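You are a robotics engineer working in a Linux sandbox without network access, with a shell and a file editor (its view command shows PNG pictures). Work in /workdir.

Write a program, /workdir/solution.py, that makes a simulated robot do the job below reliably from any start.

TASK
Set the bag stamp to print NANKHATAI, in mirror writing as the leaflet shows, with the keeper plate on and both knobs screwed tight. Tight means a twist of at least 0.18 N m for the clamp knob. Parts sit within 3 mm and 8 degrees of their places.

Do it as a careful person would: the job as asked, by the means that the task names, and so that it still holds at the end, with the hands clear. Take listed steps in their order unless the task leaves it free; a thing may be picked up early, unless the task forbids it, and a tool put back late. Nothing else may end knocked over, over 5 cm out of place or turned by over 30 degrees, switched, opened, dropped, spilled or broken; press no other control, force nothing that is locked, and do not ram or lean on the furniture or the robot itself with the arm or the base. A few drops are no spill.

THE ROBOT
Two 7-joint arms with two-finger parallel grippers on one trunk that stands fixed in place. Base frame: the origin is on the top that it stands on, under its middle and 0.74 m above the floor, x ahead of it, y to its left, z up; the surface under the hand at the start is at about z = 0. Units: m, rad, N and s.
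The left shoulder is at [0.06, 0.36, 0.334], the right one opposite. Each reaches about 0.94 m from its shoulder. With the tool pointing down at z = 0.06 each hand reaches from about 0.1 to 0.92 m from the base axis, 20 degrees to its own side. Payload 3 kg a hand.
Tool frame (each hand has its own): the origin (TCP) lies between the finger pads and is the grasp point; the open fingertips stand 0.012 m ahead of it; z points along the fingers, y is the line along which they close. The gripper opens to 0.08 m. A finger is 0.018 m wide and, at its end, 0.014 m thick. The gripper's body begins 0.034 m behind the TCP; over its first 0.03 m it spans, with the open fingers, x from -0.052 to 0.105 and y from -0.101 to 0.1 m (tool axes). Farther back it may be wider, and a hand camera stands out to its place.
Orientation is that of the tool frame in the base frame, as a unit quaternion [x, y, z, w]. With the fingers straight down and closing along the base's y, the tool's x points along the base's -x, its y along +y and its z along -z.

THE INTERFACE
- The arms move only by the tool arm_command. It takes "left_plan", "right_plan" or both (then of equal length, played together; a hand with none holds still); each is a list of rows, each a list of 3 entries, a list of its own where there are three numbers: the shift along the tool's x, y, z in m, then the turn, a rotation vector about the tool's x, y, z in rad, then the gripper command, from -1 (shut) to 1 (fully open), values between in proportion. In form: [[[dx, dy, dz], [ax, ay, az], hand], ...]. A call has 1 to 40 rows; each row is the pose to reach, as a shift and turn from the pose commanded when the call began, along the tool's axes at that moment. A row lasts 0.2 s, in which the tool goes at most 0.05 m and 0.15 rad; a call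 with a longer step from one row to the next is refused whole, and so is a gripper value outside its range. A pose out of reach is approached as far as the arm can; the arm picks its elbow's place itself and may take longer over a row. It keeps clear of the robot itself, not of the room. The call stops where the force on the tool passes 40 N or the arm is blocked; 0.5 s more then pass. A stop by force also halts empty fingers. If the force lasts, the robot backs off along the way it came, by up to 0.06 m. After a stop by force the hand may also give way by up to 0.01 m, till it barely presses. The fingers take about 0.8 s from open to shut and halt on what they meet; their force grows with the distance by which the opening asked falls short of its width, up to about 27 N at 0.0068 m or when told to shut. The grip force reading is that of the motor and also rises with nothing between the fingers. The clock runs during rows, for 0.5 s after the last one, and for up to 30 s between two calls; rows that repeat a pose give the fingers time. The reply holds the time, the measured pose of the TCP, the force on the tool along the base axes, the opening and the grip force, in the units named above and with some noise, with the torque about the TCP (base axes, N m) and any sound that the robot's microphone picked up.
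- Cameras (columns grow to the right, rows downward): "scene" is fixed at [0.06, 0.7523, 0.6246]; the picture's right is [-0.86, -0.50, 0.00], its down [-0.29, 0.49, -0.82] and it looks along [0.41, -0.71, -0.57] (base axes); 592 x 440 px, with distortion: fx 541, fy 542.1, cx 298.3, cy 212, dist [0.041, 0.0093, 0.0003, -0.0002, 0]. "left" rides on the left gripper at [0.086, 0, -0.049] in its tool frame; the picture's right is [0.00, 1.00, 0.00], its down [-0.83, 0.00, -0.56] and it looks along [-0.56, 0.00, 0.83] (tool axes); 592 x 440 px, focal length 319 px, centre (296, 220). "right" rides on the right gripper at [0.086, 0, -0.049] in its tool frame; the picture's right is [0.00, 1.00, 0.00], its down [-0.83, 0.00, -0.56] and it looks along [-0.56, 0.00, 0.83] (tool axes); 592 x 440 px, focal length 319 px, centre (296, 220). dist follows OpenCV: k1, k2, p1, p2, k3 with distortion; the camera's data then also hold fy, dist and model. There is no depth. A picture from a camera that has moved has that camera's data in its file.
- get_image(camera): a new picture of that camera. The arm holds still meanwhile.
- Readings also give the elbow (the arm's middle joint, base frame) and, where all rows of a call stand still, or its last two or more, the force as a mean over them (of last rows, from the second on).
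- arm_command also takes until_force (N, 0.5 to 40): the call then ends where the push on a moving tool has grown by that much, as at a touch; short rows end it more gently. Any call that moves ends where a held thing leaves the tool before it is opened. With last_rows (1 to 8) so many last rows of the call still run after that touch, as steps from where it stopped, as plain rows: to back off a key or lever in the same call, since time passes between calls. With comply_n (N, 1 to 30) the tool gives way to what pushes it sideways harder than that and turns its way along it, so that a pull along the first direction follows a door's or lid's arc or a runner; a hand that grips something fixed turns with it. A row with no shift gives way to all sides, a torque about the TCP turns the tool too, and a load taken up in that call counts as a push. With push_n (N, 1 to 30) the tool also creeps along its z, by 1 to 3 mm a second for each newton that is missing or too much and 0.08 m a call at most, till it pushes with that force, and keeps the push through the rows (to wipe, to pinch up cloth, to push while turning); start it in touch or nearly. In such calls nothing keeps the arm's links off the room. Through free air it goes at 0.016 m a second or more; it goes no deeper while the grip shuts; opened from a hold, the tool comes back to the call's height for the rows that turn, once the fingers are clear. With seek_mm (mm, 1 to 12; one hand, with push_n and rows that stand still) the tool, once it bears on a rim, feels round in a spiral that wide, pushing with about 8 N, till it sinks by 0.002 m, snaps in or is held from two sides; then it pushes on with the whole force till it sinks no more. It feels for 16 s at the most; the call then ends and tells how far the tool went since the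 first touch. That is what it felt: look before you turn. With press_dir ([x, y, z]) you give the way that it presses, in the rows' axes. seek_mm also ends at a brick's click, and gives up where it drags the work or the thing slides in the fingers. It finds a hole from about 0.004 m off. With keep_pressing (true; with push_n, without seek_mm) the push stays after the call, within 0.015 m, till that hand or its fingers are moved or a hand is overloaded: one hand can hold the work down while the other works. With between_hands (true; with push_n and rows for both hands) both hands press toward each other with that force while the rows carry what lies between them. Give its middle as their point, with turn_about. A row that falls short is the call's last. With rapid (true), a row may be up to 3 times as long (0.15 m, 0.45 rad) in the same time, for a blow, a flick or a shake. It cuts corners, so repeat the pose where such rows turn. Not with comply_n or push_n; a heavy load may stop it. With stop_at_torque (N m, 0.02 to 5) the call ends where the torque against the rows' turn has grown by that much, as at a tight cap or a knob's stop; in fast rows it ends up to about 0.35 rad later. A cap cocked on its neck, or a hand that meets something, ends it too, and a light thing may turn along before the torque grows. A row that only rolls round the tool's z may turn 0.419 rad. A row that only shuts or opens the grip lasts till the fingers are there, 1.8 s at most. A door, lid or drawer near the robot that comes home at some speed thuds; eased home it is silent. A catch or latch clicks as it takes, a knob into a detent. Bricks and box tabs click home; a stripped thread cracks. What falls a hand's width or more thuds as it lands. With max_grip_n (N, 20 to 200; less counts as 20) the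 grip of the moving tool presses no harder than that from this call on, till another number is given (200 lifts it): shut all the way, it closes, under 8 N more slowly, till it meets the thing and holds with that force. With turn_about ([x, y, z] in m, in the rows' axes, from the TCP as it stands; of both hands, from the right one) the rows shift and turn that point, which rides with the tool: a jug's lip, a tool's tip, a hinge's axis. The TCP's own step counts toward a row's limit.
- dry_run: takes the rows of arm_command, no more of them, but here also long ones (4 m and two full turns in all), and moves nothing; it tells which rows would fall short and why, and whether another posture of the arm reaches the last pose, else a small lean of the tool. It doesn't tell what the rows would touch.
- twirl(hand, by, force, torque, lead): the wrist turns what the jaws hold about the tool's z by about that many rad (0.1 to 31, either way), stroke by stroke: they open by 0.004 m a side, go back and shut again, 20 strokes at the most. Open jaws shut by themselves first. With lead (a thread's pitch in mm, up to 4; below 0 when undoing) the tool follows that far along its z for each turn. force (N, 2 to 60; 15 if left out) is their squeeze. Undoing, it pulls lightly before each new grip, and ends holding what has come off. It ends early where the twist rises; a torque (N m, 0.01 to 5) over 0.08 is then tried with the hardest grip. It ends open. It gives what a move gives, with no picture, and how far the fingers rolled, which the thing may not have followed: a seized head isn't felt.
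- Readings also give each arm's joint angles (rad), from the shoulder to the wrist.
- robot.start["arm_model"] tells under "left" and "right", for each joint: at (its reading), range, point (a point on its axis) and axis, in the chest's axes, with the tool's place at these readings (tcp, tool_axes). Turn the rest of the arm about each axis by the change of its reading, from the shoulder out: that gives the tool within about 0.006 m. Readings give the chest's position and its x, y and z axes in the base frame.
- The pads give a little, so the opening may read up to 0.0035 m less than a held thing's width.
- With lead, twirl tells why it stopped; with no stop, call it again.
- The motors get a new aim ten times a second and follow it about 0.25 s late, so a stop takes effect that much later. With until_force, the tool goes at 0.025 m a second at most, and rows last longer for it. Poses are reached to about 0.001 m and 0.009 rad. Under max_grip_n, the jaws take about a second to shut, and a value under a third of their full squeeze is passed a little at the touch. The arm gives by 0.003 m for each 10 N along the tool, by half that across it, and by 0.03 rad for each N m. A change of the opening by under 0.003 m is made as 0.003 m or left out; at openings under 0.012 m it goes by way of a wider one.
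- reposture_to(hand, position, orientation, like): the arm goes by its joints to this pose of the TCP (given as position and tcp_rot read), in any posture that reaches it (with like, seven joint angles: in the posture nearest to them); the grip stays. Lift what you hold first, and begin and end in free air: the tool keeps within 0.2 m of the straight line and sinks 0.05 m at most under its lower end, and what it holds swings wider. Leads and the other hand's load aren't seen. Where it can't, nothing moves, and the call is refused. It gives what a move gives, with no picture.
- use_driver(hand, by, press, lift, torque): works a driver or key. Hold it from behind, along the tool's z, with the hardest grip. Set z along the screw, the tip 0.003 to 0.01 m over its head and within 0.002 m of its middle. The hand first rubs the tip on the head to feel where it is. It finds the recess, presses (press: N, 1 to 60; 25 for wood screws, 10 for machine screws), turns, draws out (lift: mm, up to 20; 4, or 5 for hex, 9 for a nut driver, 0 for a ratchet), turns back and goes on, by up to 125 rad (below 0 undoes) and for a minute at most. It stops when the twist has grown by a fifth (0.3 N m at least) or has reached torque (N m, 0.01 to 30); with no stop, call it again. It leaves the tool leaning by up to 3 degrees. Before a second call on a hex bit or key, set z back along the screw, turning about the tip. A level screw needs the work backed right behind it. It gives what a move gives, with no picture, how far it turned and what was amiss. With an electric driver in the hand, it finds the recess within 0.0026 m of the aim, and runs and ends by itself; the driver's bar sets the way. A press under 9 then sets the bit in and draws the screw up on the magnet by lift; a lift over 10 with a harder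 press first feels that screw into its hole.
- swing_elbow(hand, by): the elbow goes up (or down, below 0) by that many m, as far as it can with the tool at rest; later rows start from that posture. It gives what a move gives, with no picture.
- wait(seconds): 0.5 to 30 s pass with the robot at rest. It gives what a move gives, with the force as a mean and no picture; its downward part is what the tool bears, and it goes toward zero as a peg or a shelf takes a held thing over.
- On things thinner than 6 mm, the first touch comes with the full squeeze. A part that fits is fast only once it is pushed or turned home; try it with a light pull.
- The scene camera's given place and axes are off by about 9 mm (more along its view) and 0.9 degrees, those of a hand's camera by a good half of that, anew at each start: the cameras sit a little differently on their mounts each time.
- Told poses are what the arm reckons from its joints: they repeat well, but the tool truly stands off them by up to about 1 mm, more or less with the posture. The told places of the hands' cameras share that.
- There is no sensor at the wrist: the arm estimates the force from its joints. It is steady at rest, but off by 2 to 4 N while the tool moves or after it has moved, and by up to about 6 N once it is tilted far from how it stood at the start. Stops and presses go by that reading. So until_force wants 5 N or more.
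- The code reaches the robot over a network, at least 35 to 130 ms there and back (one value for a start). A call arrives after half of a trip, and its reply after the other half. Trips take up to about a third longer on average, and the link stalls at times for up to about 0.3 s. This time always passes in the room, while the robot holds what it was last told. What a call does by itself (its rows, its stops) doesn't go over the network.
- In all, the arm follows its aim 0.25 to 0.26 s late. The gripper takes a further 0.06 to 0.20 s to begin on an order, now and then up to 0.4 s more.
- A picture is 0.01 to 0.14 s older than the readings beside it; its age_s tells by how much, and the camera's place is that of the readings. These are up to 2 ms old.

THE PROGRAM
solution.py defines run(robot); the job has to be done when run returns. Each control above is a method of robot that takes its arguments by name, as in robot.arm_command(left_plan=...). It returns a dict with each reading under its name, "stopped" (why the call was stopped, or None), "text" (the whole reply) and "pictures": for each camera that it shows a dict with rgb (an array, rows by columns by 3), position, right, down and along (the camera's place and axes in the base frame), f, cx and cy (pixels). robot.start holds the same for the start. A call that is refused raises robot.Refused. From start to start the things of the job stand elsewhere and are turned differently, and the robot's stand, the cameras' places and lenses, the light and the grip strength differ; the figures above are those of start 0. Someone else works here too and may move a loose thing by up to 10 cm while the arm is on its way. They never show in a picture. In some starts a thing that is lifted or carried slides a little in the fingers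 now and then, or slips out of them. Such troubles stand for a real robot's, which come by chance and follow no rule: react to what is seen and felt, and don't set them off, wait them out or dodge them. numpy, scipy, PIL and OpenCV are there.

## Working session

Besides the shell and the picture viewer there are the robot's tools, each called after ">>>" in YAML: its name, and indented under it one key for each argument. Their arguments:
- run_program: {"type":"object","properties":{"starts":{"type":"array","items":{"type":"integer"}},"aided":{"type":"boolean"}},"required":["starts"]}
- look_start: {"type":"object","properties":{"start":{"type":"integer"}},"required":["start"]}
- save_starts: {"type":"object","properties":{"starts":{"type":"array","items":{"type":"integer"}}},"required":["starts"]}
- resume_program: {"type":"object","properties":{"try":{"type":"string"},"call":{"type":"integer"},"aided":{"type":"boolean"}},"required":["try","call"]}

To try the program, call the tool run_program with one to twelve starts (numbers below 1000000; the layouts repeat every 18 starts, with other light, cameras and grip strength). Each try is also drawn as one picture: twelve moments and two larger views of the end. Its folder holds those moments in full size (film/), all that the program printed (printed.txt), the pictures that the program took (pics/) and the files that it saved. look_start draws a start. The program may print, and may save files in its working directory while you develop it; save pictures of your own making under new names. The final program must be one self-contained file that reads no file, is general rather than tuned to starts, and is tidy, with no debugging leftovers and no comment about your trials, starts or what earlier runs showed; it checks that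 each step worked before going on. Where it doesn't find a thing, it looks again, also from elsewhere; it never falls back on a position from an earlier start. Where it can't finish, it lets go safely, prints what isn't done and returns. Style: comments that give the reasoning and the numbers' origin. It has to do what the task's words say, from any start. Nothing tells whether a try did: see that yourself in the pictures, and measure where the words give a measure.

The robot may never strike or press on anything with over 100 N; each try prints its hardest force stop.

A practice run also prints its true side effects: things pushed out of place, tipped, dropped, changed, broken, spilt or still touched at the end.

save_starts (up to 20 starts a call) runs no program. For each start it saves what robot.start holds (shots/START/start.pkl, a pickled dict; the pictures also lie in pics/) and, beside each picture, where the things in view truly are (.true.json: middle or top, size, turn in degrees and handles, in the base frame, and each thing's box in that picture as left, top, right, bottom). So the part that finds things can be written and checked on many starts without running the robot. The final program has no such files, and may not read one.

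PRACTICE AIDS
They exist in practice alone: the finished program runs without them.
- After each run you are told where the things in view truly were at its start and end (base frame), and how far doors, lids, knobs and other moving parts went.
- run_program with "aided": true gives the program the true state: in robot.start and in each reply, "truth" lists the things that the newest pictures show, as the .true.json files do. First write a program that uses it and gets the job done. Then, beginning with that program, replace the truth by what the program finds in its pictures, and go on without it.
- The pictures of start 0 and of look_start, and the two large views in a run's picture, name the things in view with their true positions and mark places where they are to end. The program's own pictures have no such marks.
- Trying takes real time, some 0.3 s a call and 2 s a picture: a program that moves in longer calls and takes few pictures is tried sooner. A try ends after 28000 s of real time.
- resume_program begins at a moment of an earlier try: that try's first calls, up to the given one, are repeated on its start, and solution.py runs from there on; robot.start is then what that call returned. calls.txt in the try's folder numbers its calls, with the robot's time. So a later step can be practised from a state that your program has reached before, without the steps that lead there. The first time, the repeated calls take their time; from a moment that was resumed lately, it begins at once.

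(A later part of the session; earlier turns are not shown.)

```bash
cd /workdir; cat dev/p1_motion.py
```

```text
import itertools
from collections import defaultdict
from dataclasses import dataclass, field, replace

import cv2
import numpy as np
from scipy import ndimage
from scipy.spatial.transform import Rotation

MM = 1e-3
DEG = np.pi / 180
FELL_SHORT = "it fell short"


class Trouble(Exception):
    """A step did not work out; the caller looks again and retries, or gives up."""


# ----------------------------------------------------------------------------------------------
# Poses and boxes
# ----------------------------------------------------------------------------------------------

def rot(axis, angle):
    """Rotation matrices about the x (0), y (1) or z (2) axis, for one angle or an array."""
    angle = np.asarray(angle, float)
    i, j = (axis + 1) % 3, (axis + 2) % 3
    R = np.zeros(angle.shape + (3, 3))
    R[..., axis, axis] = 1
    R[..., i, i] = R[..., j, j] = np.cos(angle)
    R[..., j, i] = np.sin(angle)
    R[..., i, j] = -R[..., j, i]
    return R


def pose(p=(0, 0, 0), R=np.eye(3)):
    """4 x 4 poses from positions and rotation matrices."""
    p, R = np.asarray(p, float), np.asarray(R, float)
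    T = np.zeros(np.broadcast_shapes(p.shape[:-1], R.shape[:-2]) + (4, 4))
    T[..., :3, :3], T[..., :3, 3], T[..., 3, 3] = R, p, 1
    return T


def shift(x=0.0, y=0.0, z=0.0):
    return pose((x, y, z))


def spin(axis, angle):
    return pose(R=rot(axis, angle))


def flat(x, y, z, yaw):
    return pose((x, y, z), rot(2, yaw))


def twist(v):
    """The pose for six numbers: a shift and a rotation vector."""
    return pose(v[:3], cv2.Rodrigues(np.asarray(v[3:6], float))[0])


def rotvec(R):
    return Rotation.from_matrix(R[..., :3, :3]).as_rotvec()


def inv(T):
    return np.linalg.inv(T)


def carry(T, points):
    """Points given in the frame T, in the frame that T is given in."""
    return np.asarray(points, float) @ T[:3, :3].T + T[:3, 3]


def norm(v):
    return np.linalg.norm(v, axis=-1)


def apart(A, B):
    """Distance and angle between two poses."""
    return norm(A[:3, 3] - B[:3, 3]), norm(rotvec(inv(A) @ B))


def between(A, B, part):
    """The pose that part of the way from A to B."""
    return shift(*(B - A)[:3, 3] * part) @ A @ twist(np.r_[0, 0, 0, rotvec(inv(A) @ B) * part])


def yaw_of(T):
    return np.arctan2(T[1, 0], T[0, 0])


def wrap(angle):
    return (angle + np.pi) % (2 * np.pi) - np.pi


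DOWN = spin(1, np.pi)  # the tool with its fingers straight down, its camera nearest the robot


@dataclass
class Boxes:
    """A set of oriented boxes: the poses of their middles and their half sizes."""
    T: np.ndarray
    half: np.ndarray

    @staticmethod
    def mm(*spans):
        """Boxes from (x0, x1, y0, y1, z0, z1) in millimetres."""
        s = np.array(spans, float).reshape(-1, 3, 2) * MM
        return Boxes(pose(s.mean(2)), np.abs(s[..., 1] - s[..., 0]) / 2)

    def at(self, T):
        """The boxes carried to one pose, or copies of them at each of several."""
        moved = np.reshape(T, (-1, 1, 4, 4)) @ self.T
        return Boxes(moved.reshape(-1, 4, 4), np.tile(self.half, (len(moved), 1)))

    def __add__(self, other):
        return Boxes(np.concatenate([self.T, other.T]), np.concatenate([self.half, other.half]))

    def __getitem__(self, which):
        return Boxes(self.T[which], self.half[which])

    def grown(self, by):
        return Boxes(self.T, self.half + by)

    def near(self, point, within):
        return self[norm(np.maximum(np.abs(self.local(point)) - self.half, 0)) < within]

    @property
    def corners(self):
        """The eight corners of each box: (boxes, 8, 3)."""
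        own = self.half[:, None] * np.array(list(itertools.product((-1, 1), repeat=3)))
        return own @ self.T[:, :3, :3].swapaxes(1, 2) + self.T[:, None, :3, 3]

    def local(self, points):
        """Points in the axes of every box: (points, boxes, 3)."""
        R, c = self.T[:, :3, :3], self.T[:, :3, 3]
        return np.tensordot(points, R, ([-1], [1])) - np.einsum("bi,bij->bj", c, R)

    def distance(self, points):
        """From each point to the nearest box; below zero inside one."""
        d = np.abs(self.local(points)) - self.half
        return (norm(np.maximum(d, 0)) + np.minimum(d.max(-1), 0)).min(-1, initial=1.0)

    def gaps(self, other, enough=0.03):
        """From each box to the nearest of the others, by separating axes, up to `enough`."""
        out = np.full(len(self.T), enough)
        beyond = np.maximum(np.abs(other.local(self.T[:, :3, 3])) - other.half, 0)
        i, j = np.nonzero(norm(beyond) < norm(self.half)[:, None] + enough)
        A, B = self.T[i, :3, :3].swapaxes(1, 2), other.T[j, :3, :3].swapaxes(1, 2)
        crossed = np.cross(A[:, :, None], B[:, None]).reshape(-1, 9, 3)
        axes = np.concatenate([A, B, crossed / np.maximum(norm(crossed), 1e-6)[..., None]], 1)
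        reach = (np.abs(axes @ A.swapaxes(1, 2)) @ self.half[i, :, None]
                 + np.abs(axes @ B.swapaxes(1, 2)) @ other.half[j, :, None])
        gap = (np.abs(axes @ (self.T[i, :3, 3:] - other.T[j, :3, 3:])) - reach)[..., 0]
        np.minimum.at(out, i, np.where(norm(axes) > 0.5, gap, -1).max(1, initial=-1))
        return out

    def hide(self, eye, points):
        """Which points have a box between them and the eye."""
        a, b = self.local(eye[None]), self.local(points)
        d = np.where(np.abs(b - a) < 1e-9, 1e-9, b - a)
        t0, t1 = (-self.half - a) / d, (self.half - a) / d
        enter, leave = np.minimum(t0, t1).max(-1), np.maximum(t0, t1).min(-1)
        return ((enter < leave) & (leave > 0) & (enter < 1)).any(1)


NOTHING = Boxes(np.zeros((0, 4, 4)), np.zeros((0, 3)))
TABLE = Boxes.mm((-500, 1500, -1500, 1500, -200, 0))
CLUTTER = Boxes.mm((100, 1500, -1500, 1500, 0, 35))     # where a block may have been put unseen


# ----------------------------------------------------------------------------------------------
# The arms
# ----------------------------------------------------------------------------------------------

# The hand in tool axes: the spans that the robot's description gives, split into palm, rear box,
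# camera stalk and camera as one hand's camera shows the other hand.
PALM = (Boxes.mm((-22, 22, -102, 102, -64, -34), (-32, 32, -104, 104, -150, -64),
                 (-52, -20, -19, 19, -85, -46), (30, 95, -7, 7, -100, -66))
        + Boxes.mm((-15, 15, -15, 15, -15, 15)).at(shift(0.1, 0, -0.067) @ spin(1, -34 * DEG)))

# Links, from arm_model: shoulder to elbow, elbow to wrist and wrist to TCP, each in its own axes.
UPPER_ARM, FOREARM, WRIST = np.array([[0.0825, 0, 0.316], [-0.0825, 0, 0.384], [-0.088, 0, 0.207]])

# Balls that cover the right arm's links: the joint whose frame carries each, its middle and its
# radius in mm. The left arm is the mirror image.
BALLS = np.array([
    (0, -10, 0, -290, 85), (0, 0, 0, -200, 65), (0, 0, 0, -120, 68), (1, 0, -65, 0, 68),
    (1, 0, 65, 0, 68), (2, 0, 0, 100, 72), (2, 0, 0, 190, 66), (3, 45, 30, 270, 66),
    (4, 0, 52, 0, 62), (4, 0, -52, 0, 62), (4, -82, 0, 90, 66), (4, -82, 0, 170, 62),
    (5, 0, 60, -150, 48), (5, 0, 85, -80, 42), (5, 0, 75, 0, 58), (5, 0, 0, 0, 58),
    (7, 0, 0, -225, 58), (7, 0, 0, -175, 52), (7, 0, 0, -130, 50)], float)
FIRST_FREE_BALL = 6   # the ones before it belong to the column, which stands on the table
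HAND_BALLS = np.array([(0, y, z, 31) for y in (-75, -25, 25, 75) for z in (-60, -110)]
                      + [(100, 0, -67, 17), (-32, 0, -65, 22), (0, 0, 0, 15)], float) * MM


def fingers(opening):
    """The two fingers: a tip 18 mm wide and 15 mm thick, and a stem that bends outward."""
    h = opening / 2 / MM
    return Boxes.mm(*[(-x, x, s * (h + y0), s * (h + y1), z0, z1) for s in (-1, 1)
                      for x, y0, y1, z0, z1 in ((9, 0, 15, -10, 12), (10, 5, 21, -17, -10),
                                                (11, 10, 27, -34, -17))])


def hand_gap(poses, opening, obstacles, enough=0.03):
    """The least room round the hand at each pose."""
    hand = PALM + fingers(opening)
    return hand.at(np.array(poses)).gaps(obstacles, enough).reshape(-1, len(hand.T)).min(1)


class Chain:
    """One arm's kinematics. Its joints turn about z, y, z, y, z, y, z; the left one's z are reversed."""

    def __init__(self, model, chest):
        self.shoulder = np.add(chest, model["point"][0])
        side = np.sign(model["axis"][0][2])
        self.sign = np.array([side, 1, side, 1, side, 1, side])
        self.low, self.high = np.array(model["range"]).T

    def frames(self, q):
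        """The frames of the column and of the seven links, the last at the TCP: (8, ..., 4, 4)."""
        u = np.asarray(q) * self.sign
        out = [pose(self.shoulder, rot(2, np.zeros(u.shape[:-1])))]
        for k in range(7):
            link = {3: UPPER_ARM, 4: FOREARM, 6: WRIST}.get(k, (0, 0, 0))
            out.append(out[-1] @ pose(link, rot(2 - k % 2, u[..., k])))
        return np.array(out)

    def tool(self, q):
        return self.frames(q)[7]

    def balls(self, q):
        """Middles and radii of the balls round the links, then of those round the hand."""
        F = self.frames(np.reshape(q, (-1, 7)))
        joint = np.r_[BALLS[:, 0].astype(int), [7] * len(HAND_BALLS)]
        ball = np.vstack([BALLS[:, 1:] * MM, HAND_BALLS]) * [1, self.sign[0], 1, 1]
        middles = np.einsum("bnij,bj->nbi", F[joint, :, :3, :3], ball[:, :3])
        return middles + F[joint, :, :3, 3].swapaxes(0, 1), ball[:, 3]

    def solve(self, T, count=150):
        """All postures that reach T: the last joint is stepped through, the rest follow from it."""
        u7 = np.linspace(self.low[6], self.high[6], count) * self.sign[6]
        R6 = T[:3, :3] @ rot(2, -u7)
        wrist = T[:3, 3] - R6 @ WRIST - self.shoulder
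        bend = np.arctan2(UPPER_ARM[0], UPPER_ARM[2]) - np.arctan2(FOREARM[0], FOREARM[2])
        a, b = norm(UPPER_ARM), norm(FOREARM)
        out = []
        with np.errstate(invalid="ignore", divide="ignore"):
            u4 = bend + np.arccos((norm(wrist) ** 2 - a * a - b * b) / (2 * a * b))
            seen4 = rot(1, -u4) @ UPPER_ARM + FOREARM       # the wrist in the forearm's axes
            seen6 = np.einsum("nji,nj->ni", R6, wrist)      # and in those of the sixth link
            first = np.arcsin(-seen6[:, 1] / seen4[:, 0])
            for u5 in (first, wrap(np.pi - first)):
                u6 = (np.arctan2(seen4[:, 0] * np.cos(u5), seen4[:, 2])
                      - np.arctan2(seen6[:, 0], seen6[:, 2]))
                R3 = R6 @ rot(1, -u6) @ rot(2, -u5) @ rot(1, -u4)
                for s in (1, -1):
                    out.append(np.stack([np.arctan2(s * R3[:, 1, 2], s * R3[:, 0, 2]),
                                         s * np.arccos(R3[:, 2, 2]),
                                         np.arctan2(s * R3[:, 2, 1], -s * R3[:, 2, 0]),
                                         u4, u5, wrap(u6), u7], 1))
            q = np.vstack(out) * self.sign
            return q[self.slack(q) > 0.04]

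    def follow(self, q, A, B):
        """Takes postures from pose A to B by the least joint motion; tells which ones get there."""
        distance, angle = apart(A, B)
        count = int(max(distance / 0.04, angle / 0.3)) + 1
        for k in np.r_[np.arange(1, count + 1) / count, 1, 1]:
            F, T = self.frames(q), between(A, B, k)
            axes = np.stack([F[j + 1, :, :3, 2 - j % 2] * self.sign[j] for j in range(7)], 2)
            arms = (F[7, :, :3, 3] - F[1:, :, :3, 3]).transpose(1, 2, 0)
            J = np.concatenate([np.cross(axes, arms, axis=1), axes], 1)
            error = np.c_[T[:3, 3] - F[7, :, :3, 3], rotvec(T @ inv(F[7]))]
            Jt = J.swapaxes(1, 2)
            q = q + (Jt @ np.linalg.solve(J @ Jt + 1e-4 * np.eye(6), error[..., None]))[..., 0]
        return q, (norm(error) < 0.003) & (self.slack(q) > 0.02)

    def slack(self, q):
        """How far the tightest joint is from its end, in rad."""
        return np.minimum(q - self.low, self.high - q).min(-1)


class Arm:
    """Plans and makes one arm's moves. `scene` gives what stands in the way."""

    def __init__(self, robot, name, scene):
        self.robot, self.name, self.scene = robot, name, scene
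        self.chain = Chain(robot.start["arm_model"][name], robot.start["chest position"])
        self.other = None
        self.opening = 0.08     # as commanded
        self.load = NOTHING     # what the hand holds, in tool axes
        self.read(robot.start)
        self.aim = self.T       # as commanded: rows count from here

    def read(self, reply):
        get = lambda key: np.array(reply[f"{self.name}_{key}"], float)
        self.T = pose(get("position"), Rotation.from_quat(get("tcp_rot")).as_matrix())
        self.q, self.force = get("joint angles"), get("wrist_force")
        self.width, self.time = float(get("grip_width")), reply["time"]
        return reply

    @property
    def downward(self):
        """Straight down, in the axes that rows are given in."""
        return (-self.aim[2, :3]).tolist()

    # Planning

    def link_gap(self, q, obstacles):
        """The least room between the links and the obstacles, the other arm and the own column.

        The robot keeps a margin to itself and refuses postures within it: some 10 mm between these
        balls of the two arms, 18 mm between wrist and column and 30 mm between hand and column.
        """
        middles, radii = self.chain.balls(q)
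        free = slice(FIRST_FREE_BALL, len(BALLS))
        room = (obstacles.distance(middles[:, free]) - radii[free]).min(1)
        theirs, _ = self.other.chain.balls(self.other.q)
        across = (norm(middles[:, FIRST_FREE_BALL:, None] - theirs[0]) - radii
                  - np.where(np.arange(len(radii)) < 3, 0.03, 0.01))
        room = np.minimum(room, (across - radii[FIRST_FREE_BALL:, None]).min((1, 2)))
        wrist, column = slice(12, None), slice(0, FIRST_FREE_BALL + 1)
        own = norm(middles[:, wrist, None] - middles[:, None, column]) - radii[column]
        margins = np.where(np.arange(len(radii)) < len(BALLS), 0.018, 0.03)
        return np.minimum(room, (own - (radii + margins)[wrist, None]).min((1, 2)))

    def postures(self, poses, obstacles):
        """Postures for the first pose from which the others follow without a jump, with costs.

        The cost grows near a joint's end, near the stretched arm, near things and with the elbow
        low; the sum is taken at the worst of the poses.
        """
        start = q = self.chain.solve(poses[0])
        cost = np.zeros(len(q))
        for k, T in enumerate(poses):
            if k and len(q):
                q, followed = self.chain.follow(q, poses[k - 1], T)
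                start, q, cost = start[followed], q[followed], cost[followed]
            if not len(q):
                break
            room = self.link_gap(q, obstacles)
            here = (8 * np.maximum(0.35 - self.chain.slack(q), 0) + 3 * np.maximum(1.0 - q[:, 3], 0)
                    + 60 * np.maximum(0.035 - room, 0) + np.abs(q[:, [2, 4]]) @ [0.25, 0.5]
                    + 4 * np.maximum(0.5 - self.chain.frames(q)[4, :, 2, 3], 0))
            keep = room > 0.003
            start, q, cost = start[keep], q[keep], np.maximum(cost, here)[keep]
        return start, cost

    def effort(self, poses, obstacles):
        """The cost of the best posture for these poses; infinite if there is none."""
        return self.ranked(poses, obstacles)[1].min(initial=np.inf)

    def ranked(self, poses, obstacles):
        """The same postures, best first, counting also the way to them."""
        q, cost = self.postures(poses, obstacles)
        way = np.abs(q - self.q)
        cost = cost + (0.5 if len(self.load.T) else 0.25) * way[:, :6].sum(1) + 0.1 * way[:, 6]
        order = np.argsort(cost)
        return q[order], cost[order]

    def path_room(self, q, obstacles):
        """Room at each posture of a path, for links, hand and load."""
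        poses = self.chain.tool(q)
        room = np.minimum(self.link_gap(q, obstacles) + 0.01,
                          hand_gap(poses, max(self.opening, self.width), obstacles))
        if len(self.load.T):
            gaps = self.load.at(poses).gaps(obstacles)
            room = np.minimum(room, gaps.reshape(len(q), -1).min(1))
        return room

    def route(self, goal, obstacles, wander):
        """Postures to pass on the way to the goal, joined by straight moves of the joints; or None."""
        ends = np.array([self.q, goal])
        end_room, end_points = self.path_room(ends, obstacles), self.chain.tool(ends)[:, :3, 3]

        def free(a, b):
            # 20 mm of room are asked on the way, less only where an end itself has less.
            q = np.linspace(a, b, int(np.abs(b - a).max() / 0.03) + 2)
            away = norm(self.chain.tool(q)[:, None, :3, 3] - end_points)
            asked = np.minimum((end_room - 0.002 + 0.15 * away).min(1), 0.02)
            return (self.path_room(q, obstacles) >= asked).all()

        def moved(q, point):
            T = self.chain.tool(q)
            (there,), (followed,) = self.chain.follow(q[None], T, pose(point, T[:3, :3]))
            return there if followed else q

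        def shortened(path):
            k = next((k for k in range(len(path) - 1, 1, -1) if free(path[0], path[k])), 1)
            return path[k:k + 1] + (shortened(path[k:]) if k < len(path) - 1 else [])

        if free(self.q, goal):
            return [goal]
        # A straight move of the joints makes the tool sag, so the way is drawn up to a level line.
        # The tool turns all along it, or only at the beginning, or only at the end.
        for turned, by, ahead in itertools.product((np.linspace(0, 1, 5), [0, 1, 1, 1, 1], [0, 0, 0, 0, 1]),
                                                   (0.01, 0.05, 0.1, 0.17), (0, 0.06)):
            points = np.linspace(*end_points, 5) + np.outer([0, 0.7, 1, 0.7, 0], [ahead, 0, 0]) + [0, 0, by]
            path = [self.q, *map(moved, self.q + np.outer(turned, goal - self.q), points), goal]
            if all(map(free, path, path[1:])):
                return shortened(path)
        # Failing that, two trees of random postures grow from the ends until they meet.
        random = np.random.default_rng(0)
        trees = [[[end]] + [[end, up] for up in (moved(end, point + [0, 0, by]) for by in (0.05, 0.12))
                            if free(end, up)] for end, point in zip(ends, end_points)]
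        for attempt in range(300 if wander else 0):
            mine, theirs = trees[attempt % 2], trees[1 - attempt % 2]
            part = random.uniform()
            wish = self.q + part * (goal - self.q) + random.normal(0, 0.5, 7)
            wish = moved(np.clip(wish, self.chain.low + 0.1, self.chain.high - 0.1),
                         np.array([1 - part, part]) @ end_points + random.normal([0, 0, 0.1], 0.06))
            branch = min(mine, key=lambda path: norm(path[-1] - wish))
            if free(branch[-1], wish):
                mine.append(branch + [wish])
                meets = min(theirs, key=lambda path: norm(path[-1] - wish))
                if free(wish, meets[-1]):
                    return shortened((mine[-1] + meets[::-1])[::-1 if attempt % 2 else 1])
        return None

    def ways(self, poses, may_wander=True):
        """Routes to the first pose in up to three unlike postures, the direct ones first."""
        obstacles = self.scene.obstacles()
        found, goals = self.ranked(poses, obstacles)[0], []
        while len(found) and len(goals) < 3:
            goals.append(found[0])
            found = found[np.abs(found - found[0]).max(1) > 0.4]
        for wander, k in itertools.product((False, True)[:1 + may_wander], range(len(goals))):
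            path = goals[k] is not None and self.route(goals[k], obstacles + CLUTTER, wander)
            if path:
                log("route", k, wander, len(path)) if k or wander else 0  # DEBUG
                goals[k] = None
                yield path

    # Moving

    def command(self, control, **arguments):
        try:
            return self.read(getattr(self.robot, control)(**arguments))
        except self.robot.Refused as refusal:
            raise Trouble(f"the {self.name} arm refuses {control}: {refusal}")

    def reposture(self, q):
        """Goes straight in the joints, in legs that keep near enough to a straight move of the tool
        for reposture_to; with a load it also minds how the tool tilts."""
        poses = self.chain.tool(np.linspace(self.q, q, 13))
        direct = np.array([between(poses[0], poses[-1], part) for part in np.linspace(0, 1, 13)])
        if (norm((poses - direct)[:, :3, 3]).max() < 0.12
                and poses[:, 2, 3].min() > direct[:, 2, 3].min() - 0.03
                and (norm((poses - direct)[:, 2, :3]).max() < 10 * DEG or not len(self.load.T))):
            T = poses[-1]
            try:
                reply = self.command("reposture_to", hand=self.name, position=T[:3, 3].tolist(), like=q.tolist(),
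                                     orientation=Rotation.from_matrix(T[:3, :3]).as_quat().tolist())
            except Trouble:
                if np.abs(q - self.q).max() < 0.3:
                    raise
            else:
                if self.arrive(T) and not reply["stopped"]:
                    return
                raise Trouble(f"the {self.name} arm was stopped on its way: {reply['stopped']}")
        self.reposture((self.q + q) / 2)
        self.reposture(q)

    def arrive(self, T):
        """Notes the commanded pose: T if the tool gets there, else where the tool stands."""
        there = lambda: np.less(apart(self.T, T), (0.003, 0.03)).all()
        if not there():
            self.command("wait", seconds=1)     # it may only be late
        self.aim = T if there() else self.T
        return there()

    def go(self, poses):
        """Travels to the first pose, in a posture that also suits the others."""
        for path in self.ways(poses):
            for q in path:
                self.reposture(q)
            if len(poses) == 1 or self.reaches(poses[1:]):
                return
        raise Trouble(f"the {self.name} arm finds no way to {poses[0][:3, 3].round(3)}")

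    def rows(self, poses):
        hand = float(np.clip(self.opening / 0.04 - 1, -1, 1))
        steps = inv(self.aim) @ np.array(poses)
        return [[S[:3, 3].tolist(), rotvec(S).tolist(), hand] for S in steps]

    def reaches(self, poses):
        """Whether the robot itself finds these poses in reach from where the arm stands."""
        reply = self.robot.dry_run(**{f"{self.name}_plan": self.rows(poses)})
        return "fall short" not in reply["text"]

    def move(self, *targets, step=0.025, turn=0.12, rest=0, **options):
        """Moves the tool in straight lines. Returns why the call was stopped, or None."""
        poses = [self.aim]
        for T in targets:
            A, (distance, angle) = poses[-1], apart(poses[-1], T)
            count = max(1, int(np.ceil(max(distance / step, angle / turn))))
            poses += [between(A, T, k / count) for k in range(1, count + 1)]
        poses = poses[1:] + poses[-1:] * rest
        for first in range(0, len(poses), 40):
            part = poses[first:first + 40]
            reply = self.command("arm_command", **{f"{self.name}_plan": self.rows(part)}, **options)
            if reply["stopped"]:
                self.aim = self.T
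                return reply["stopped"]
            if not self.arrive(part[-1]):
                log("SHORT", apart(self.T, part[-1]), self.q, [l for l in reply["text"].split("\n") if ": [" not in l])  # DEBUG
                return FELL_SHORT
        return None

    def glide(self, *targets, **options):
        """A move through free air, which nothing should stop."""
        stopped = self.move(*targets, **options)
        if stopped:
            raise Trouble(f"the {self.name} arm stopped: {stopped}")

    def grip(self, opening, **options):
        """Sets the fingers and returns the width they come to."""
        self.opening = opening
        self.move(self.aim, **options)
        return self.width
```

```bash
cd /workdir; cat dev/p4_plan.py
```

```text
# ----------------------------------------------------------------------------------------------
# Ways to hold a thing and to set it down
# ----------------------------------------------------------------------------------------------

HOVER = 0.055       # the hand looks from this high over a grasp, clear of the tallest block
PLAY = 0.010        # the fingers open this much wider than the thing, if there is room
KNOB_OPENING = 0.034    # between strokes; wider, the fingers would meet the last letter
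ALL_ROUND = np.arange(0, 360, 30) * DEG
ON_ITS_SIDE = 8     # the cost of setting a thing down other than upright
ARM_WEIGHT = 0.3    # what the arm's comfort counts beside the safety of a grasp
RESTING = np.array([(0, 0, 1), (1, 0, 0), (-1, 0, 0), (0, 0.99, -0.139), (0, -0.99, -0.139)])  # what may point up
HAND_OUTLINE = np.unique((PALM + fingers(0.02)).corners.reshape(-1, 3) * [1, 0, 1], axis=0)


def lifted(P, by):
    """Tool poses moved upward, in the plane of the pads so that these pass the thing freely."""
    up = np.array([0, 0, 1]) - P[..., 2, 1, None] * P[..., :3, 1]
    return pose(by * up / norm(up)[..., None]) @ P


def lowest(T, points):
    """The height of the lowest of the points, for each of the poses T."""
    return (T[..., 2, :3] @ points.T).min(-1) + T[..., 2, 3]


def tightness(gap, weight):
    """A cost for coming nearer than 5 mm, the sum of what pictures and arm may be off by."""
    return np.where(gap > 0.0008, weight * np.maximum(1 - gap / 0.005, 0), np.inf)


def settled(shape, T, level):
    """The pose into which a thing tips when it is let go so: the nearest way that it can rest."""
    up = RESTING[np.argmax(RESTING @ T[2, :3])]
    axis = np.cross(T[:3, :3] @ up, [0, 0, 1])
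    about = shift(*shape.middle(T))
    return shape.rest(about @ twist(np.r_[0, 0, 0, axis]) @ inv(about) @ T, level)


def stances(shape, held):
    """How to set down a thing that is held so (in tool axes): tool poses over the origin, costs.

    The hand can tilt by about 33 degrees with its camera down and by 62 with it up before it meets
    the table, which together is just enough to stand a lying block up. A block may be let go a few
    degrees off upright; it tips only at 20. Failing that, the thing is laid on a side.
    """
    ups = held[:, :3, :3] @ RESTING.T
    best, cheapest = np.zeros_like(held), np.full(len(held), np.inf)
    for side, lean in itertools.product(range(len(RESTING)), (0, 2, -2, 4, -4, 7, -7)):
        x, y, z = ups[..., side].T
        P = DOWN @ spin(1, np.arctan2(x, -z) + lean * DEG)
        P[:, 2, 3] = -lowest(P @ held, shape.corners)
        P[:, 0, 3] = -(P @ held @ [*shape.middle(np.eye(4)), 1])[:, 0]
        cost = ON_ITS_SIDE * (side > 0) + 0.2 * abs(lean) + tightness(lowest(P, HAND_OUTLINE), 2)
        better = (cost < cheapest) & (P[:, 2, 2] < 0) & (np.abs(y) < 0.25)
        best[better], cheapest[better] = P[better], cost[better]
    return best, cheapest


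@dataclass
class Grasps:
    """Tool poses in a thing's frame. Those of one `family` differ only by a shift.

    Each has the width between the pads, a cost, and further costs for setting the thing down and
    for fitting it to the holder.
    """
    T: np.ndarray
    family: np.ndarray
    width: np.ndarray
    cost: np.ndarray
    setting: np.ndarray
    fitting: np.ndarray

    def ranked(self, T, to_fit):
        """The grasps that keep the hand off the table with the thing at T, best first, and costs."""
        poses = T @ self.T
        tilt, roll = np.arccos(np.clip(-poses[:, 2, 2], -1, 1)), np.abs(poses[:, 2, 1])
        cost = self.cost + (self.fitting if to_fit else self.setting) + 2 * tilt + 2 * roll
        index = np.flatnonzero(np.isfinite(cost) & (tilt < 72 * DEG) & (roll < 0.72))
        index = index[lowest(poses[index], HAND_OUTLINE) > 0.0008]
        index = index[np.argsort(cost[index])]
        return index, cost[index]


def face(x, z0, z1):
    """Points 2 mm apart on a flat side, `x` mm to both sides of its middle."""
    return np.array(list(itertools.product(np.arange(1 - x, x, 2), [0], np.arange(z0 + 1, z1, 2)))) * MM


def side_grasps(shape, width, frames, step, side, avoid=np.zeros((0, 3)), fits=lambda T: False):
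    """Grasps across two opposite sides, along the y of each frame and at any tilt about it.

    The more of `side` the pads cover the better, and they must keep off `avoid`. `fits` tells
    which of the grasps leave room for fitting the thing.
    """
    tilts, x, z = (a.ravel() for a in np.meshgrid(np.arange(0, 360, step), np.arange(-14, 15, 2),
                                                  np.arange(-8, 33, 2)))
    T = pose(np.c_[x, 0 * x, z] * MM) @ DOWN @ spin(1, tilts * DEG)

    def under_pad(points, margin):
        x, z = (np.float32(row[:, :3]) @ np.float32(points.T) + row[:, 3:] for row in inv(T).swapaxes(0, 1)[::2])
        return (np.abs(x) < 0.009 + margin) & (z > -0.009) & (z < 0.012 + margin)

    cover = under_pad(side, 0).mean(1)
    cover /= cover.max()
    # The thing stays 6 mm clear of the palm, and a round one has to lie well within the pads' width.
    off_centre = np.abs(inv(T)[:, 0] @ [*side.mean(0), 1])
    keep = ((cover > 0.27) & ~under_pad(avoid, 0.0025).any(1) & ((off_centre < 0.004) | (shape is not KNOB))
            & (lowest(inv(frames[0] @ T), shape.corners) > -0.028))
    each = lambda values: np.tile(values[keep], len(frames))
    T = (frames[:, None] @ T[keep]).reshape(-1, 4, 4)
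    family = each(tilts) + 360 * np.repeat(np.arange(len(frames)), keep.sum()) + 1j * width
    return Grasps(T, family, np.full(len(T), width), 1.5 / each(cover) - 1.5 + 0.03 * np.abs(each(x)),
                  stances(shape, inv(T))[1], np.where(fits(T), 0, np.full(len(T), np.inf)))


def all_grasps():
    """The grasps of blocks, knobs and the plate, by their colour."""
    # A block goes into its pocket held across the holder, by its body, with the hand above its foot.
    across = side_grasps(BLANK, 0.019, spin(2, [0, np.pi]), 3, face(7, FOOT_TOP, BODY_TOP), face(7, 0, FOOT_TOP),
                         lambda T: (lowest(T, HAND_OUTLINE) > 0.0115) & (T[:, 2, 2] < -0.7))
    along = side_grasps(BLANK, 0.014, spin(2, [np.pi / 2, -np.pi / 2]), 3, face(9, 0, BODY_TOP))
    ends = shift(z=TYPE_HEIGHT / 2 * MM) @ spin(0, [np.pi / 2, -np.pi / 2]) @ shift(z=-0.015)
    by_ends = side_grasps(BLANK, 0.031, ends, 6, face(6, 7, 23))
    by_foot = side_grasps(BLANK, 0.024, spin(2, [0, np.pi]), 3, face(7, 1, FOOT_TOP))
    kinds = (across, along, by_ends, by_foot)
    block = Grasps(*map(np.concatenate, zip(*(vars(kind).values() for kind in kinds))))
    # A knob is screwed about the tool's own axis.
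    knob = side_grasps(KNOB, 0.025, spin(2, np.arange(0, 360, 15) * DEG), 6, face(3, 2, KNOB_TOP),
                       fits=lambda T: (T[:, 2, 2] < -0.999) & (norm(T[:, :2, 3]) == 0) & (T[:, 2, 3] > 0.013))
    # The plate is held across its width with the fingertips 5 mm below it. It hangs level when held
    # near its middle; 14 mm off that, the camera has the end of the window in view.
    x, z, turns = (a.ravel() for a in np.meshgrid([-14, -30, 0, 20], [7, 9, 11, 13], [0, 180]))
    plate = Grasps(spin(2, turns * DEG) @ pose(np.c_[x, 0 * x, z] * MM) @ DOWN, turns + 1j * x,
                   np.full(len(x), 0.042), 0.1 * np.abs(x + 14) + 0.3 * (z - 7), 0.0 * x, 0.0 * x)
    return {"cream": block, "dark": knob, "brass": plate}


@dataclass
class Plan:
    """A way to take a thing: the tool's pose in the thing's frame, and the fingers' settings."""
    arm: Arm
    thing: Thing
    grasp: np.ndarray
    width: float
    opening: float
    cost: float


class Planner:
    """Chooses grasps, places to set things down, and strokes.

    `failed` lists the arms and tool poses that have been tried in vain, so that a second attempt
    goes about it differently.
    """

    def __init__(self, scene):
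        self.scene, self.grasps, self.failed = scene, all_grasps(), []

    def room(self, thing, poses, opening):
        """A cost for the hand's nearness to other things; most for those that could be upset."""
        points = np.array(poses)[:, :3, 3]
        middle = points.mean(0)
        within = norm(points - middle).max() + 0.2
        return sum(tightness(hand_gap(poses, opening, boxes.near(middle, within), 0.005), weight)
                   for boxes, weight in ((self.scene.fixtures(), 1), (self.scene.things(but=thing), 4)))

    def effort(self, arm, thing, P):
        """The arm's cost for coming down to the pose P."""
        misses = [apart(P, Q) for tried, Q in self.failed if tried is arm]
        return (ARM_WEIGHT * arm.effort([lifted(P, HOVER), P], self.scene.obstacles(but=thing))
                + sum(3 * np.exp(-distance / 0.02 - angle / 0.3) for distance, angle in misses))

    def seat_room(self, thing, poses, width):
        """The hand's room at a seat, shut and opened; taken a little above, as it may stop there."""
        poses = lifted(poses, 0.006 if thing.shape is PLATE else 0.002)
        shut = self.room(thing, poses, width) if thing.is_block else 0
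        return 0.5 * np.minimum(shut, 8) + self.room(thing, poses, width + 0.008)

    def grasp(self, arm, thing, seats=None):
        """The best plan for taking the thing, or None.

        With `seats`, the grasp must suit fitting the thing, at one of these poses if any are given;
        else it must suit setting the thing down.
        """
        grasps = self.grasps[thing.shape.cue]
        index, cost = grasps.ranked(thing.T, seats is not None)
        best, tried = Plan(arm, thing, None, 0, 0, np.inf), defaultdict(list)
        for first in range(0, len(index), 300):
            if cost[first] > best.cost - 0.8:
                break
            chunk, found = index[first:first + 300], []
            for width in set(grasps.width[chunk]):
                these = grasps.width[chunk] == width
                G, base = grasps.T[chunk[these]], cost[first:first + 300][these]
                if seats:
                    base = base + np.min([self.seat_room(thing, seat @ G, width) for seat in seats], 0)
                for play, extra in ((PLAY, 0), (0.006, 1)):
                    total = base + extra + self.room(thing, thing.T @ G, width + play)
                    found += [(c, i, width + play) for c, i in zip(total, chunk[these]) if c < np.inf]
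            for total, i, opening in sorted(found):
                # Nearly equal grasps fare alike with the arm, so only the best of a family is tried;
                # but close to the arm's own column a few millimetres decide.
                P = thing.T @ grasps.T[i]
                out = min(norm(P[:2, 3] - arm.chain.shoulder[:2]), 0.2)
                if total > best.cost - 0.8 or any(cheaper <= total and out < before + 0.003
                                                  for cheaper, before in tried[grasps.family[i]]):
                    continue
                if self.room(thing, [lifted(P, by) for by in (0.012, 0.025, 0.04, HOVER)], opening).max() > total:
                    continue
                tried[grasps.family[i]].append((total, out))
                total += self.effort(arm, thing, P)
                if seats and total < best.cost:
                    total += min(self.effort(arm, thing, seat @ grasps.T[i]) for seat in seats)
                if total < best.cost:
                    best = Plan(arm, thing, grasps.T[i], grasps.width[i], opening, total)
        return best if best.cost < np.inf else None

    def seat(self, arm, thing, seats, held):
        """Which of the seats suits the arm best with the thing held so; None if none will do."""
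        poses = np.array(seats) @ inv(held)
        costs = self.seat_room(thing, poses, arm.width) + [self.effort(arm, thing, P) for P in poses]
        return costs.argmin() if costs.min() < np.inf else None

    def spots(self, arm, reach):
        """Level places on the table or the mat with `reach` of room round them, clear of the walls,
        the leaflet and the arms' feet by a hand's breadth."""
        scene = self.scene
        xy = np.array(list(itertools.product(np.arange(0.2, 0.6, 0.015), np.arange(-0.55, 0.5, 0.015))))
        spots = raised(xy, 0.004)
        keep = scene.supports().distance(spots) > reach - 0.01
        if scene.mat is not None:
            on_mat = MAT.solid.at(scene.mat).grown([-reach / 2, -reach / 2, 0]).distance(spots) < 0
            keep, spots[on_mat, 2] = keep | on_mat, 0.012
        keep &= scene.things().distance(spots) > reach
        keep &= (scene.screens() + scene.walls()).distance(spots + [0, 0, 0.06]) > reach + 0.07
        keep &= np.minimum(*(norm(xy - a.chain.shoulder[:2]) for a in (arm, arm.other))) > 0.25
        return spots[keep] - [0, 0, 0.004]

    def spot(self, arm, thing, held):
        """The tool pose for setting the thing down near the hand, at a place and turn from which it
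        can be taken up again in the best way; and the level there. None if there is no room."""
        if thing.shape is PLATE:
            return self.on_rests(arm, thing, held)
        (stance,), (cost,) = stances(thing.shape, held[None])
        spots = self.spots(arm, 0.045)
        if cost == np.inf or not len(spots):
            return None
        grasps = self.grasps[thing.shape.cue]
        again = grasps.ranked(stance @ held, to_fit=cost < ON_ITS_SIDE)[0][:1]
        uses = [(stance, arm.width + PLAY), *zip(stance @ held @ grasps.T[again], grasps.width[again] + PLAY)]
        way = 3 * norm(spots[:, :2] - arm.T[:2, 3])
        spots, way = spots[np.argsort(way)], np.sort(way)
        best, cheapest = None, np.inf
        for first, yaw in itertools.product(range(0, len(spots), 80), np.arange(0, 360, 20) * DEG):
            if way[first] > cheapest - 0.8:
                break
            places, cost = pose(spots[first:first + 80], rot(2, yaw)), way[first:first + 80]
            for P, opening in uses:
                # A further 10 mm from other things leave room for the poses to change a little.
                cost = (cost + self.room(thing, lifted(places @ P, 0.001), opening)
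                        + (hand_gap(places @ P, opening, self.scene.things(), 0.015) < 0.015))
            if cost.min() < cheapest - 0.8:
                place = places[cost.argmin()]
                total = cost.min() + sum(self.effort(arm, thing, place @ P) for P, _ in uses)
                if total < cheapest:
                    best, cheapest = (place @ stance, place[2, 3]), total
        return best

    def on_rests(self, arm, plate, held):
        """The same for the plate, which goes back on its rests."""
        T = self.scene.plate_home
        k = self.seat(arm, plate, [T, T @ HALF_TURN], held)
        return None if k is None else ((T, T @ HALF_TURN)[k] @ inv(held), T[2, 3])

    def strokes(self, arm, stud):
        """How to turn a knob with the TCP at this point: the tool's poses above it and along a stroke,
        or None; and a cost.

        The open fingers must pass the last letter, and the hand the leaflet and the other hand.
        """
        scene, step = self.scene, 15 * DEG
        poses = shift(*stud) @ DOWN @ spin(2, np.arange(24) * step)
        letters = sum((thing.solid.at(scene.holder) for thing in scene.fitted.values() if thing.is_block), NOTHING)
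        tall = scene.upright_things() + PALM.grown(0.01).at(arm.other.chain.tool(arm.other.q))
        free = (hand_gap(poses, KNOB_OPENING, letters) > 0.002) & (hand_gap(poses, 0.04, tall) > 0.008)
        best, cheapest = None, np.inf
        for count, first in itertools.product((10, 8, 6, 4, 2), range(24)):
            shortness = 0.5 * (10 - count)
            if shortness < cheapest - 2.5 and np.roll(free, -first)[:count + 1].all():
                way = [lifted(poses[first], HOVER), *np.roll(poses, -first, 0)[:count + 1:2]]
                cost = shortness + arm.effort(way, scene.obstacles())
                if cost < cheapest:
                    best, cheapest = way, cost
        return best, cheapest

    def steadying(self, arms, stud):
        """Which arm is to hold the stamp down while the other turns the knob at this point, and its
        pose in the holder's frame; None if no two ways go together.

        The shut fingers press on one of the far letters: these stand highest, so the hand can lean
        away to any side.
        """
        holder = self.scene.holder
        end = -np.sign(carry(inv(holder), stud)[0])
        grasps = np.array([flat(end * k * PITCH * MM, 0, (POCKET_FLOOR + TYPE_HEIGHT) * MM, yaw) @ DOWN
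                           @ spin(1, tilt * DEG) @ shift(0.009 * np.sign(tilt), 0, -0.012)
                           for k, yaw, tilt in itertools.product((4, 2), ALL_ROUND, (0, -25, 25, 45))])
        poses = holder @ grasps
        # The turning hand sweeps 115 mm round the stud; the farther the other keeps from that the better.
        away = norm(PALM.at(poses).corners[..., :2] - stud[:2]).reshape(len(poses), -1).min(1)
        costs = 30 * np.maximum(0.19 - away, 0) + sum(self.room(None, lifted(poses, by), 0) for by in (0.005, HOVER))
        options = [(costs[k] + self.effort(arm, None, poses[k]), arm, k)
                   for arm in arms for k in np.argsort(costs)[:30] if costs[k] < np.inf]
        best, cheapest = None, np.inf
        for cost, arm, k in sorted(options, key=lambda option: option[0]):
            descent = [lifted(poses[k], HOVER), poses[k]]
            path = cost < cheapest - 3 and next(arm.ways(descent, may_wander=False), None)
            if path:
                # The strokes are planned as if this arm were there already.
                real, arm.q = arm.q, arm.chain.follow(path[-1][None], *descent)[0][0]
                way, turning = self.strokes(arm.other, stud)
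                if cost + turning < cheapest and next(arm.other.ways(way, may_wander=False), None):
                    best, cheapest = (arm, grasps[k]), cost + turning
                arm.q = real
        return best
```

```bash
cd /workdir; sed -n 1,330p dev/p5_task.py
```

```text
# ----------------------------------------------------------------------------------------------
# The job
# ----------------------------------------------------------------------------------------------

TOUCH = 7           # N: a contact, as against the 2 to 4 N that the force reading is off in motion
TIGHT = 0.27        # N m: half as much again as is asked for, since the wrist only estimates it
BARELY_TIGHT = 0.2
PATIENCE = 2800     # s: the job takes about 1000 s without a mishap
HOLD_DOWN = 12      # N: at least 6 N arrive, and 2 N of friction at the far letters hold 0.3 N m
KNOB_SEAT = (HOLDER_TOP + PLATE_TOP) * MM
THREAD = 0.006      # a knob meets the thread this far above its seat,
LEAD = 0.001        # and sinks by this much a turn
KNOB_GRIP = 0.014   # the TCP's height over that seat: the fingertips then clear the plate by 2 mm
SPARES = "LE"
WHOLE_TABLE = [(x, y) for y in np.arange(-0.5, 0.5, 0.18) for x in (0.46, 0.28)]


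@dataclass(eq=False)
class Place:
    """Where a part goes, in the holder's frame.

    `jam` is how far above its seat a part may stop and still have gone in; a part that sits on top
    of the dividers, the letters or the stud stops higher.
    """
    name: str
    shape: Shape
    seats: list
    jam: float

    def takes(self, thing):
        return thing.shape is self.shape and (thing.upright or self.shape is PLATE)

    def holds(self, off):
        """Whether a part that is this pose off a seat is in it."""
        if self.shape is KNOB:
            return norm(off[:2, 3]) < 0.005 and off[2, 2] > np.cos(8 * DEG)
        misses = carry(off, self.shape.corners) - self.shape.corners
        return norm(misses[:, :2]).max() < 0.003 and np.abs(misses[:, 2]).max() < self.jam


def places():
    both_ways = lambda T: [T, T @ HALF_TURN]
    letters = [Place(f"letter {k + 1} ({letter})", BLOCKS[letter],
                     both_ways(pocket(k))[:1 + (letter in SAME_UPSIDE_DOWN)], 0.006)
               for k, letter in enumerate(WORD)]
    plate = Place("the keeper plate", PLATE, both_ways(shift(z=HOLDER_TOP * MM)), 0.011)
    knobs = [Place(f"knob {k + 1}", KNOB, list(shift(x * MM, 0, KNOB_SEAT + THREAD) @ spin(2, ALL_ROUND)), 0.004)
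             for k, x in enumerate((STUD_X, -STUD_X))]
    return letters + [plate] + knobs


def viewpoint(point, distance, yaw, tilt):
    """The tool pose from which the hand camera looks at the point, this far off the vertical."""
    R = spin(2, yaw) @ DOWN @ spin(1, CAMERA_LEAN - tilt)
    return shift(*(np.array(point) - carry(R @ MOUNT, [0, 0, distance]))) @ R


class Job:
    def __init__(self, robot):
        self.robot, self.scene = robot, Scene()
        self.planner = Planner(self.scene)
        self.left, self.right = (Arm(robot, name, self.scene) for name in ("left", "right"))
        self.left.other, self.right.other = self.right, self.left
        self.cameras = {"left": Camera(), "right": Camera()}
        self.arm = self.left        # the one at work; the other waits aside
        self.carried = None         # the thing in its hand,
        self.held = None            # and that thing's pose in tool axes
        self.unsearched = list(WHOLE_TABLE)     # where to look if parts are missing, from the end
        self.places, self.tight = places(), []

    # Arms

    def arms_for(self, point):
        return (self.left, self.right) if point[1] > -0.04 else (self.right, self.left)

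    def park(self, arm):
        side = np.sign(arm.chain.shoulder[1])
        aside = shift(0.34, 0.52 * side, 0.42) @ spin(2, 0.5 * side) @ DOWN
        if apart(arm.T, aside)[0] > 0.01:
            arm.go([aside])

    def use(self, arm):
        self.arm = arm.other
        self.park(arm.other)
        self.arm = arm

    def lower(self, P):
        """Comes down to the pose P or to a touch. Returns how far above P the tool has stopped."""
        arm = self.arm
        above = lambda: arm.T[2, 3] - P[2, 3]
        # The arm stops a quarter of a second late, so the last 20 mm go at 10 mm a second.
        stopped = above() > 0.024 and arm.move(lifted(P, 0.02), step=0.005, until_force=TOUCH)
        stopped = stopped or arm.move(P, step=0.002, until_force=TOUCH)
        log("lower", stopped, "above %.1f" % (above() / MM), arm.force)  # DEBUG
        return above()

    def rise(self):
        """Lifts the hand straight up till it and its load are clear of everything on the table."""
        arm = self.arm
        low = (PALM + fingers(arm.width) + arm.load).at(arm.T).corners[..., 2].min()
        if low < HOVER:
            # Slowly at first, so that what the fingers brush isn't dragged along.
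            start = arm.aim
            stopped = arm.move(*[lifted(start, by) for by in (0.003, 0.008, 0.016, max(HOVER + 0.005 - low, 0.03))])
            if stopped and stopped != FELL_SHORT:
                raise Trouble(f"the {arm.name} hand is stuck: {stopped}")

    # Looking

    def picture(self):
        # The arm takes about a second after a move to settle within 0.1 mm.
        self.arm.command("wait", seconds=0.5)
        name = self.arm.name
        return View(self.robot.get_image(camera=name)["pictures"][name], self.cameras[name],
                    fingers(self.arm.width))

    def look(self, arm, point, distance, tilt, yaws=ALL_ROUND):
        """A list with a view of the point, from the one of these sides that suits the arm best; an
        empty list if it can take none of them."""
        self.use(arm)
        obstacles, screens = self.scene.obstacles(), self.scene.screens() + STAND
        options = []
        for yaw in yaws:
            P = viewpoint(point, distance, yaw, tilt * DEG)
            hand = (PALM + fingers(arm.opening) + arm.load).at(P)
            if (hand.gaps(obstacles + CLUTTER).min() > 0.015
                    and not screens.hide((P @ MOUNT)[:3, 3], np.array([point]) + [0, 0, 0.02])[0]):
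                options.append((arm.effort([P], obstacles), P))
        for cost, P in sorted(options, key=lambda option: option[0])[:2]:
            try:
                if cost < np.inf:
                    arm.go([P])
                    return [self.picture()]
            except Trouble as trouble:
                print(trouble)
        return []

    def look_twice(self, point, distance, tilts=(8, 36)):
        """Two views of the point from different sides, by whichever arm can take them."""
        views = []
        for arm in (self.arm,) if self.carried else self.arms_for(point):
            for tilt in (*tilts, 22, 45):
                sights = [(view.eye - point) / norm(view.eye - point) for view in views]
                yaws = [yaw for yaw in ALL_ROUND
                        if all(-(viewpoint(point, 1, yaw, tilt * DEG) @ MOUNT)[:3, 2] @ sight < np.cos(33 * DEG)
                               for sight in sights)]
                views += self.look(arm, point, distance, tilt, yaws)
                if len(views) == 2:
                    return views
        return views

    def overview(self, x=0.36, distance=0.335):
        """Views that cover the whole width of the table from high up."""
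        sweep = ((self.left, 0.42), (self.left, 0.18), (self.right, -0.02), (self.right, -0.22), (self.right, -0.42))
        return [view for arm, y in sweep for view in self.look(arm, (x, y, 0), distance, 10, [0])]

    def survey(self):
        """Finds the holder, calibrates the cameras on it, and then finds everything else."""
        scene = self.scene
        for arm in (self.left, self.right):
            arm.glide(shift(z=max(0.38 - arm.T[2, 3], 0)) @ arm.aim, step=0.045)
        views = []
        for x in (0.36, 0.42, 0.3):
            views += self.overview(x)
            scene.holder, scene.leaflet = find_oblong(views, HOLDER, "grey", 133, 26, HOLDER_TOP), find_leaflet(views)
            if scene.holder is not None and scene.leaflet is not None:
                break
        else:
            raise Trouble("the holder or the leaflet is nowhere to be seen")
        # The holder is alike at both ends. As in the leaflet, the letters' tops point away.
        if scene.holder[0, 1] < 0:
            scene.holder = scene.holder @ HALF_TURN
        for arm in (self.right, self.left):
            self.calibrate(arm, [view for view in views if view.camera is self.cameras[arm.name]])
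        scene.map_large_things(views)
        scene.discover(views)

    def calibrate(self, arm, far_views):
        """Views aimed beside the holder's middle tell the camera's roll from the holder's turn."""
        camera = self.cameras[arm.name]
        sides = ((0, 5, 0.2, 0, 0.04), (45, 34, 0.22, -0.04, 0), (90, 30, 0.19, 0.05, 0),
                 (180, 15, 0.2, 0, -0.03), (225, 20, 0.2, 0.04, 0), (270, 10, 0.17, -0.06, 0))
        for _ in range(3):
            T = self.scene.holder
            views = [view for yaw, tilt, distance, x, y in sides for view in self.look(
                arm, carry(T, [x, y, 0.017]), distance, tilt, yaw_of(T) + np.array([yaw, yaw + 15]) * DEG)]
            if len(views) > 3:
                T, share = calibrate(camera, views + far_views, T)
                log("calibrated", arm.name, len(views), share, (inv(MOUNT) @ camera.mount)[:3, 3] / MM, rotvec(inv(MOUNT) @ camera.mount) / DEG, T[:2, 3] / MM, yaw_of(T) / DEG)  # DEBUG
                if share > 0.75:
                    self.scene.holder = T
                    return
            # The holder may have been moved since the first views.
            camera.mount, far_views = MOUNT, []
            self.find_holder()
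        raise Trouble(f"the {arm.name} camera's pictures of the holder don't agree")

    def find_holder(self):
        """Looks for the holder afresh, round where it was."""
        scene = self.scene
        views = self.look_twice(carry(scene.holder, [0, 0, 0.017]), 0.32, (8, 28))
        if not views:
            raise Trouble("the holder can't be looked at")
        if any(place.shape is PLATE for place in scene.fitted):
            T = find_oblong(views, PLATE, "brass", 133, 21, 22, least=0.25)     # partly covered
        else:
            T = find_oblong(views, HOLDER, "grey", 133, 26, HOLDER_TOP)
        yaw, starts = yaw_of(scene.holder), [scene.holder]
        if T is not None:
            starts.append(flat(*T[:2, 3], 0, yaw + wrap(2 * (yaw_of(T) - yaw)) / 2))
        T, share, _ = max((fit_level(views, HOLDER, T, [8, 4, 2]) for T in starts), key=lambda fit: fit[2])
        log("find holder", round(share, 2), (inv(scene.holder) @ T)[:3, 3] / MM, (yaw_of(T) - yaw_of(scene.holder)) / DEG)  # DEBUG
        if share < 0.3:
            raise Trouble("the holder is not to be seen")
        scene.holder = T

    def find_plate(self):
        scene = self.scene
        others = scene.round_plate()
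        T = find_plate(self.look_twice(scene.plate.middle, 0.3, (8, 30)), others) if scene.plate else None
        T = find_plate(self.overview(), others) if T is None else T
        if T is None:
            raise Trouble("the plate is not to be seen")
        scene.plate = Thing(PLATE, T, sure=True)
        if scene.plate_home is None:
            scene.plate_home = T

    def inspect(self, thing):
        """Looks closely at a thing, and with it at the doubtful ones round it."""
        scene = self.scene
        near = [other.middle for other in scene.doubtful() if norm(other.middle - thing.middle) < 0.08]
        point, looks = thing.middle if thing.looks else np.mean(near + [thing.middle], 0), thing.looks
        thing.sure = False
        scene.update(self.look_twice(point, (0.19, 0.15, 0.22)[looks % 3], ((8, 36), (30, 30), (20, 40))[looks % 3]))
        for other in scene.loose:
            if norm(other.middle - thing.middle) < 0.015:
                other.looks = looks + 1

    def search(self):
        """Looks for missing things at the next of the places where they may be."""
        self.scene.update(self.look_twice(np.r_[self.unsearched.pop()[:2], 0.01], 0.27))

    # Handling

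    def take(self, plan):
        """Picks the thing up, after a last look from just above it."""
        arm, thing, scene = plan.arm, plan.thing, self.scene
        log("take", thing, thing.middle, plan)  # DEBUG
        self.use(arm)
        arm.grip(plan.opening)
        P = thing.T @ plan.grasp
        self.planner.failed.append((arm, P))
        arm.go([lifted(P, HOVER), P])
        if not self.check_lying(thing, self.picture()):
            raise Trouble(f"the {thing} isn't where it was")
        P = thing.T @ plan.grasp
        if self.planner.room(thing, [P, lifted(P, 0.02)], plan.opening).max() == np.inf:
            raise Trouble(f"there is no room to take the {thing} that way")
        arm.glide(lifted(P, 0.045))
        thing.sure = False
        if self.lower(P) > 0.002:
            raise Trouble(f"the hand met something over the {thing}")
        # The pads give, so the width reads up to 3.5 mm short.
        if not -0.0035 < arm.grip(0) - plan.width < 0.002:
            arm.grip(plan.opening)
            raise Trouble(f"the fingers didn't shut on the {thing} as they should")
        self.planner.failed.pop()
        scene.remove(thing)
        self.carried, self.width = thing, plan.width
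        self.hold(inv(plan.grasp))
        self.rise()

    def hold(self, held):
        self.held, self.arm.load = held, self.carried.shape.solid.at(held)

    def check_load(self, view):
        """Measures how the thing sits in the hand."""
        if self.arm.width < self.width - 0.004:
            raise Trouble(f"the {self.carried} has slipped out of the hand")
        held, share, hits = fit_held(view, self.carried.shape, self.held)
        log("held", self.carried, round(share, 2), hits, (held - self.held)[:3, 3] / MM, rotvec(held @ inv(self.held)) / DEG)  # DEBUG
        if share > 0.5 and hits > 10:
            self.hold(held)
        return share > 0.5 and hits > 10

    def release(self, T, play):
        """Lets go of the thing, which should then lie at T, and returns a view of it."""
        arm, thing = self.arm, self.carried
        arm.grip(arm.width + play)
        self.carried, arm.load = None, NOTHING
        thing.T, thing.level = T, lowest(T, thing.shape.corners)
        thing.leans, thing.sure, thing.looks = False, False, 0
        self.scene.add(thing)
        self.rise()
        return self.picture()

    def check_lying(self, thing, view):
        thing.sure = self.scene.still_there(thing, view)
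        if not thing.sure:
            self.unsearched.append(thing.middle)
        return thing.sure

    def put_down(self):
        """Sets the carried thing down on a free place, upright if the grasp allows."""
        arm, thing = self.arm, self.carried
        for _ in range(4):
            self.check_load(self.picture())
            found = self.planner.spot(arm, thing, self.held)
            if found is None:
                raise Trouble(f"there is no place to set the {thing} down")
            P, level = found
            log("put down", thing, P[:3, 3], "tilt", np.arcsin(P[2, 0]) / DEG)  # DEBUG
            self.planner.failed.append((arm, P))
            arm.go([lifted(P, HOVER), P])
            self.planner.failed.pop()
            before = self.held
            self.check_load(self.picture())
            if apart(before, self.held)[1] < 3 * DEG:
                break
        P = shift(z=level - lowest(P @ self.held, thing.shape.corners)) @ P
        self.lower(lifted(P, -0.0015))
        self.check_lying(thing, self.release(settled(thing.shape, arm.T @ self.held, level), PLAY))

    def check_holder(self, view):
        """Refits the holder in a close view; tells whether it is still there."""
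        scene = self.scene
        others = sum((thing.solid for thing in scene.loose), self.arm.load.grown(0.001).at(view.tool))
        T, share, hits = fit_holder(view, scene.stamp(), scene.holder, others)
```

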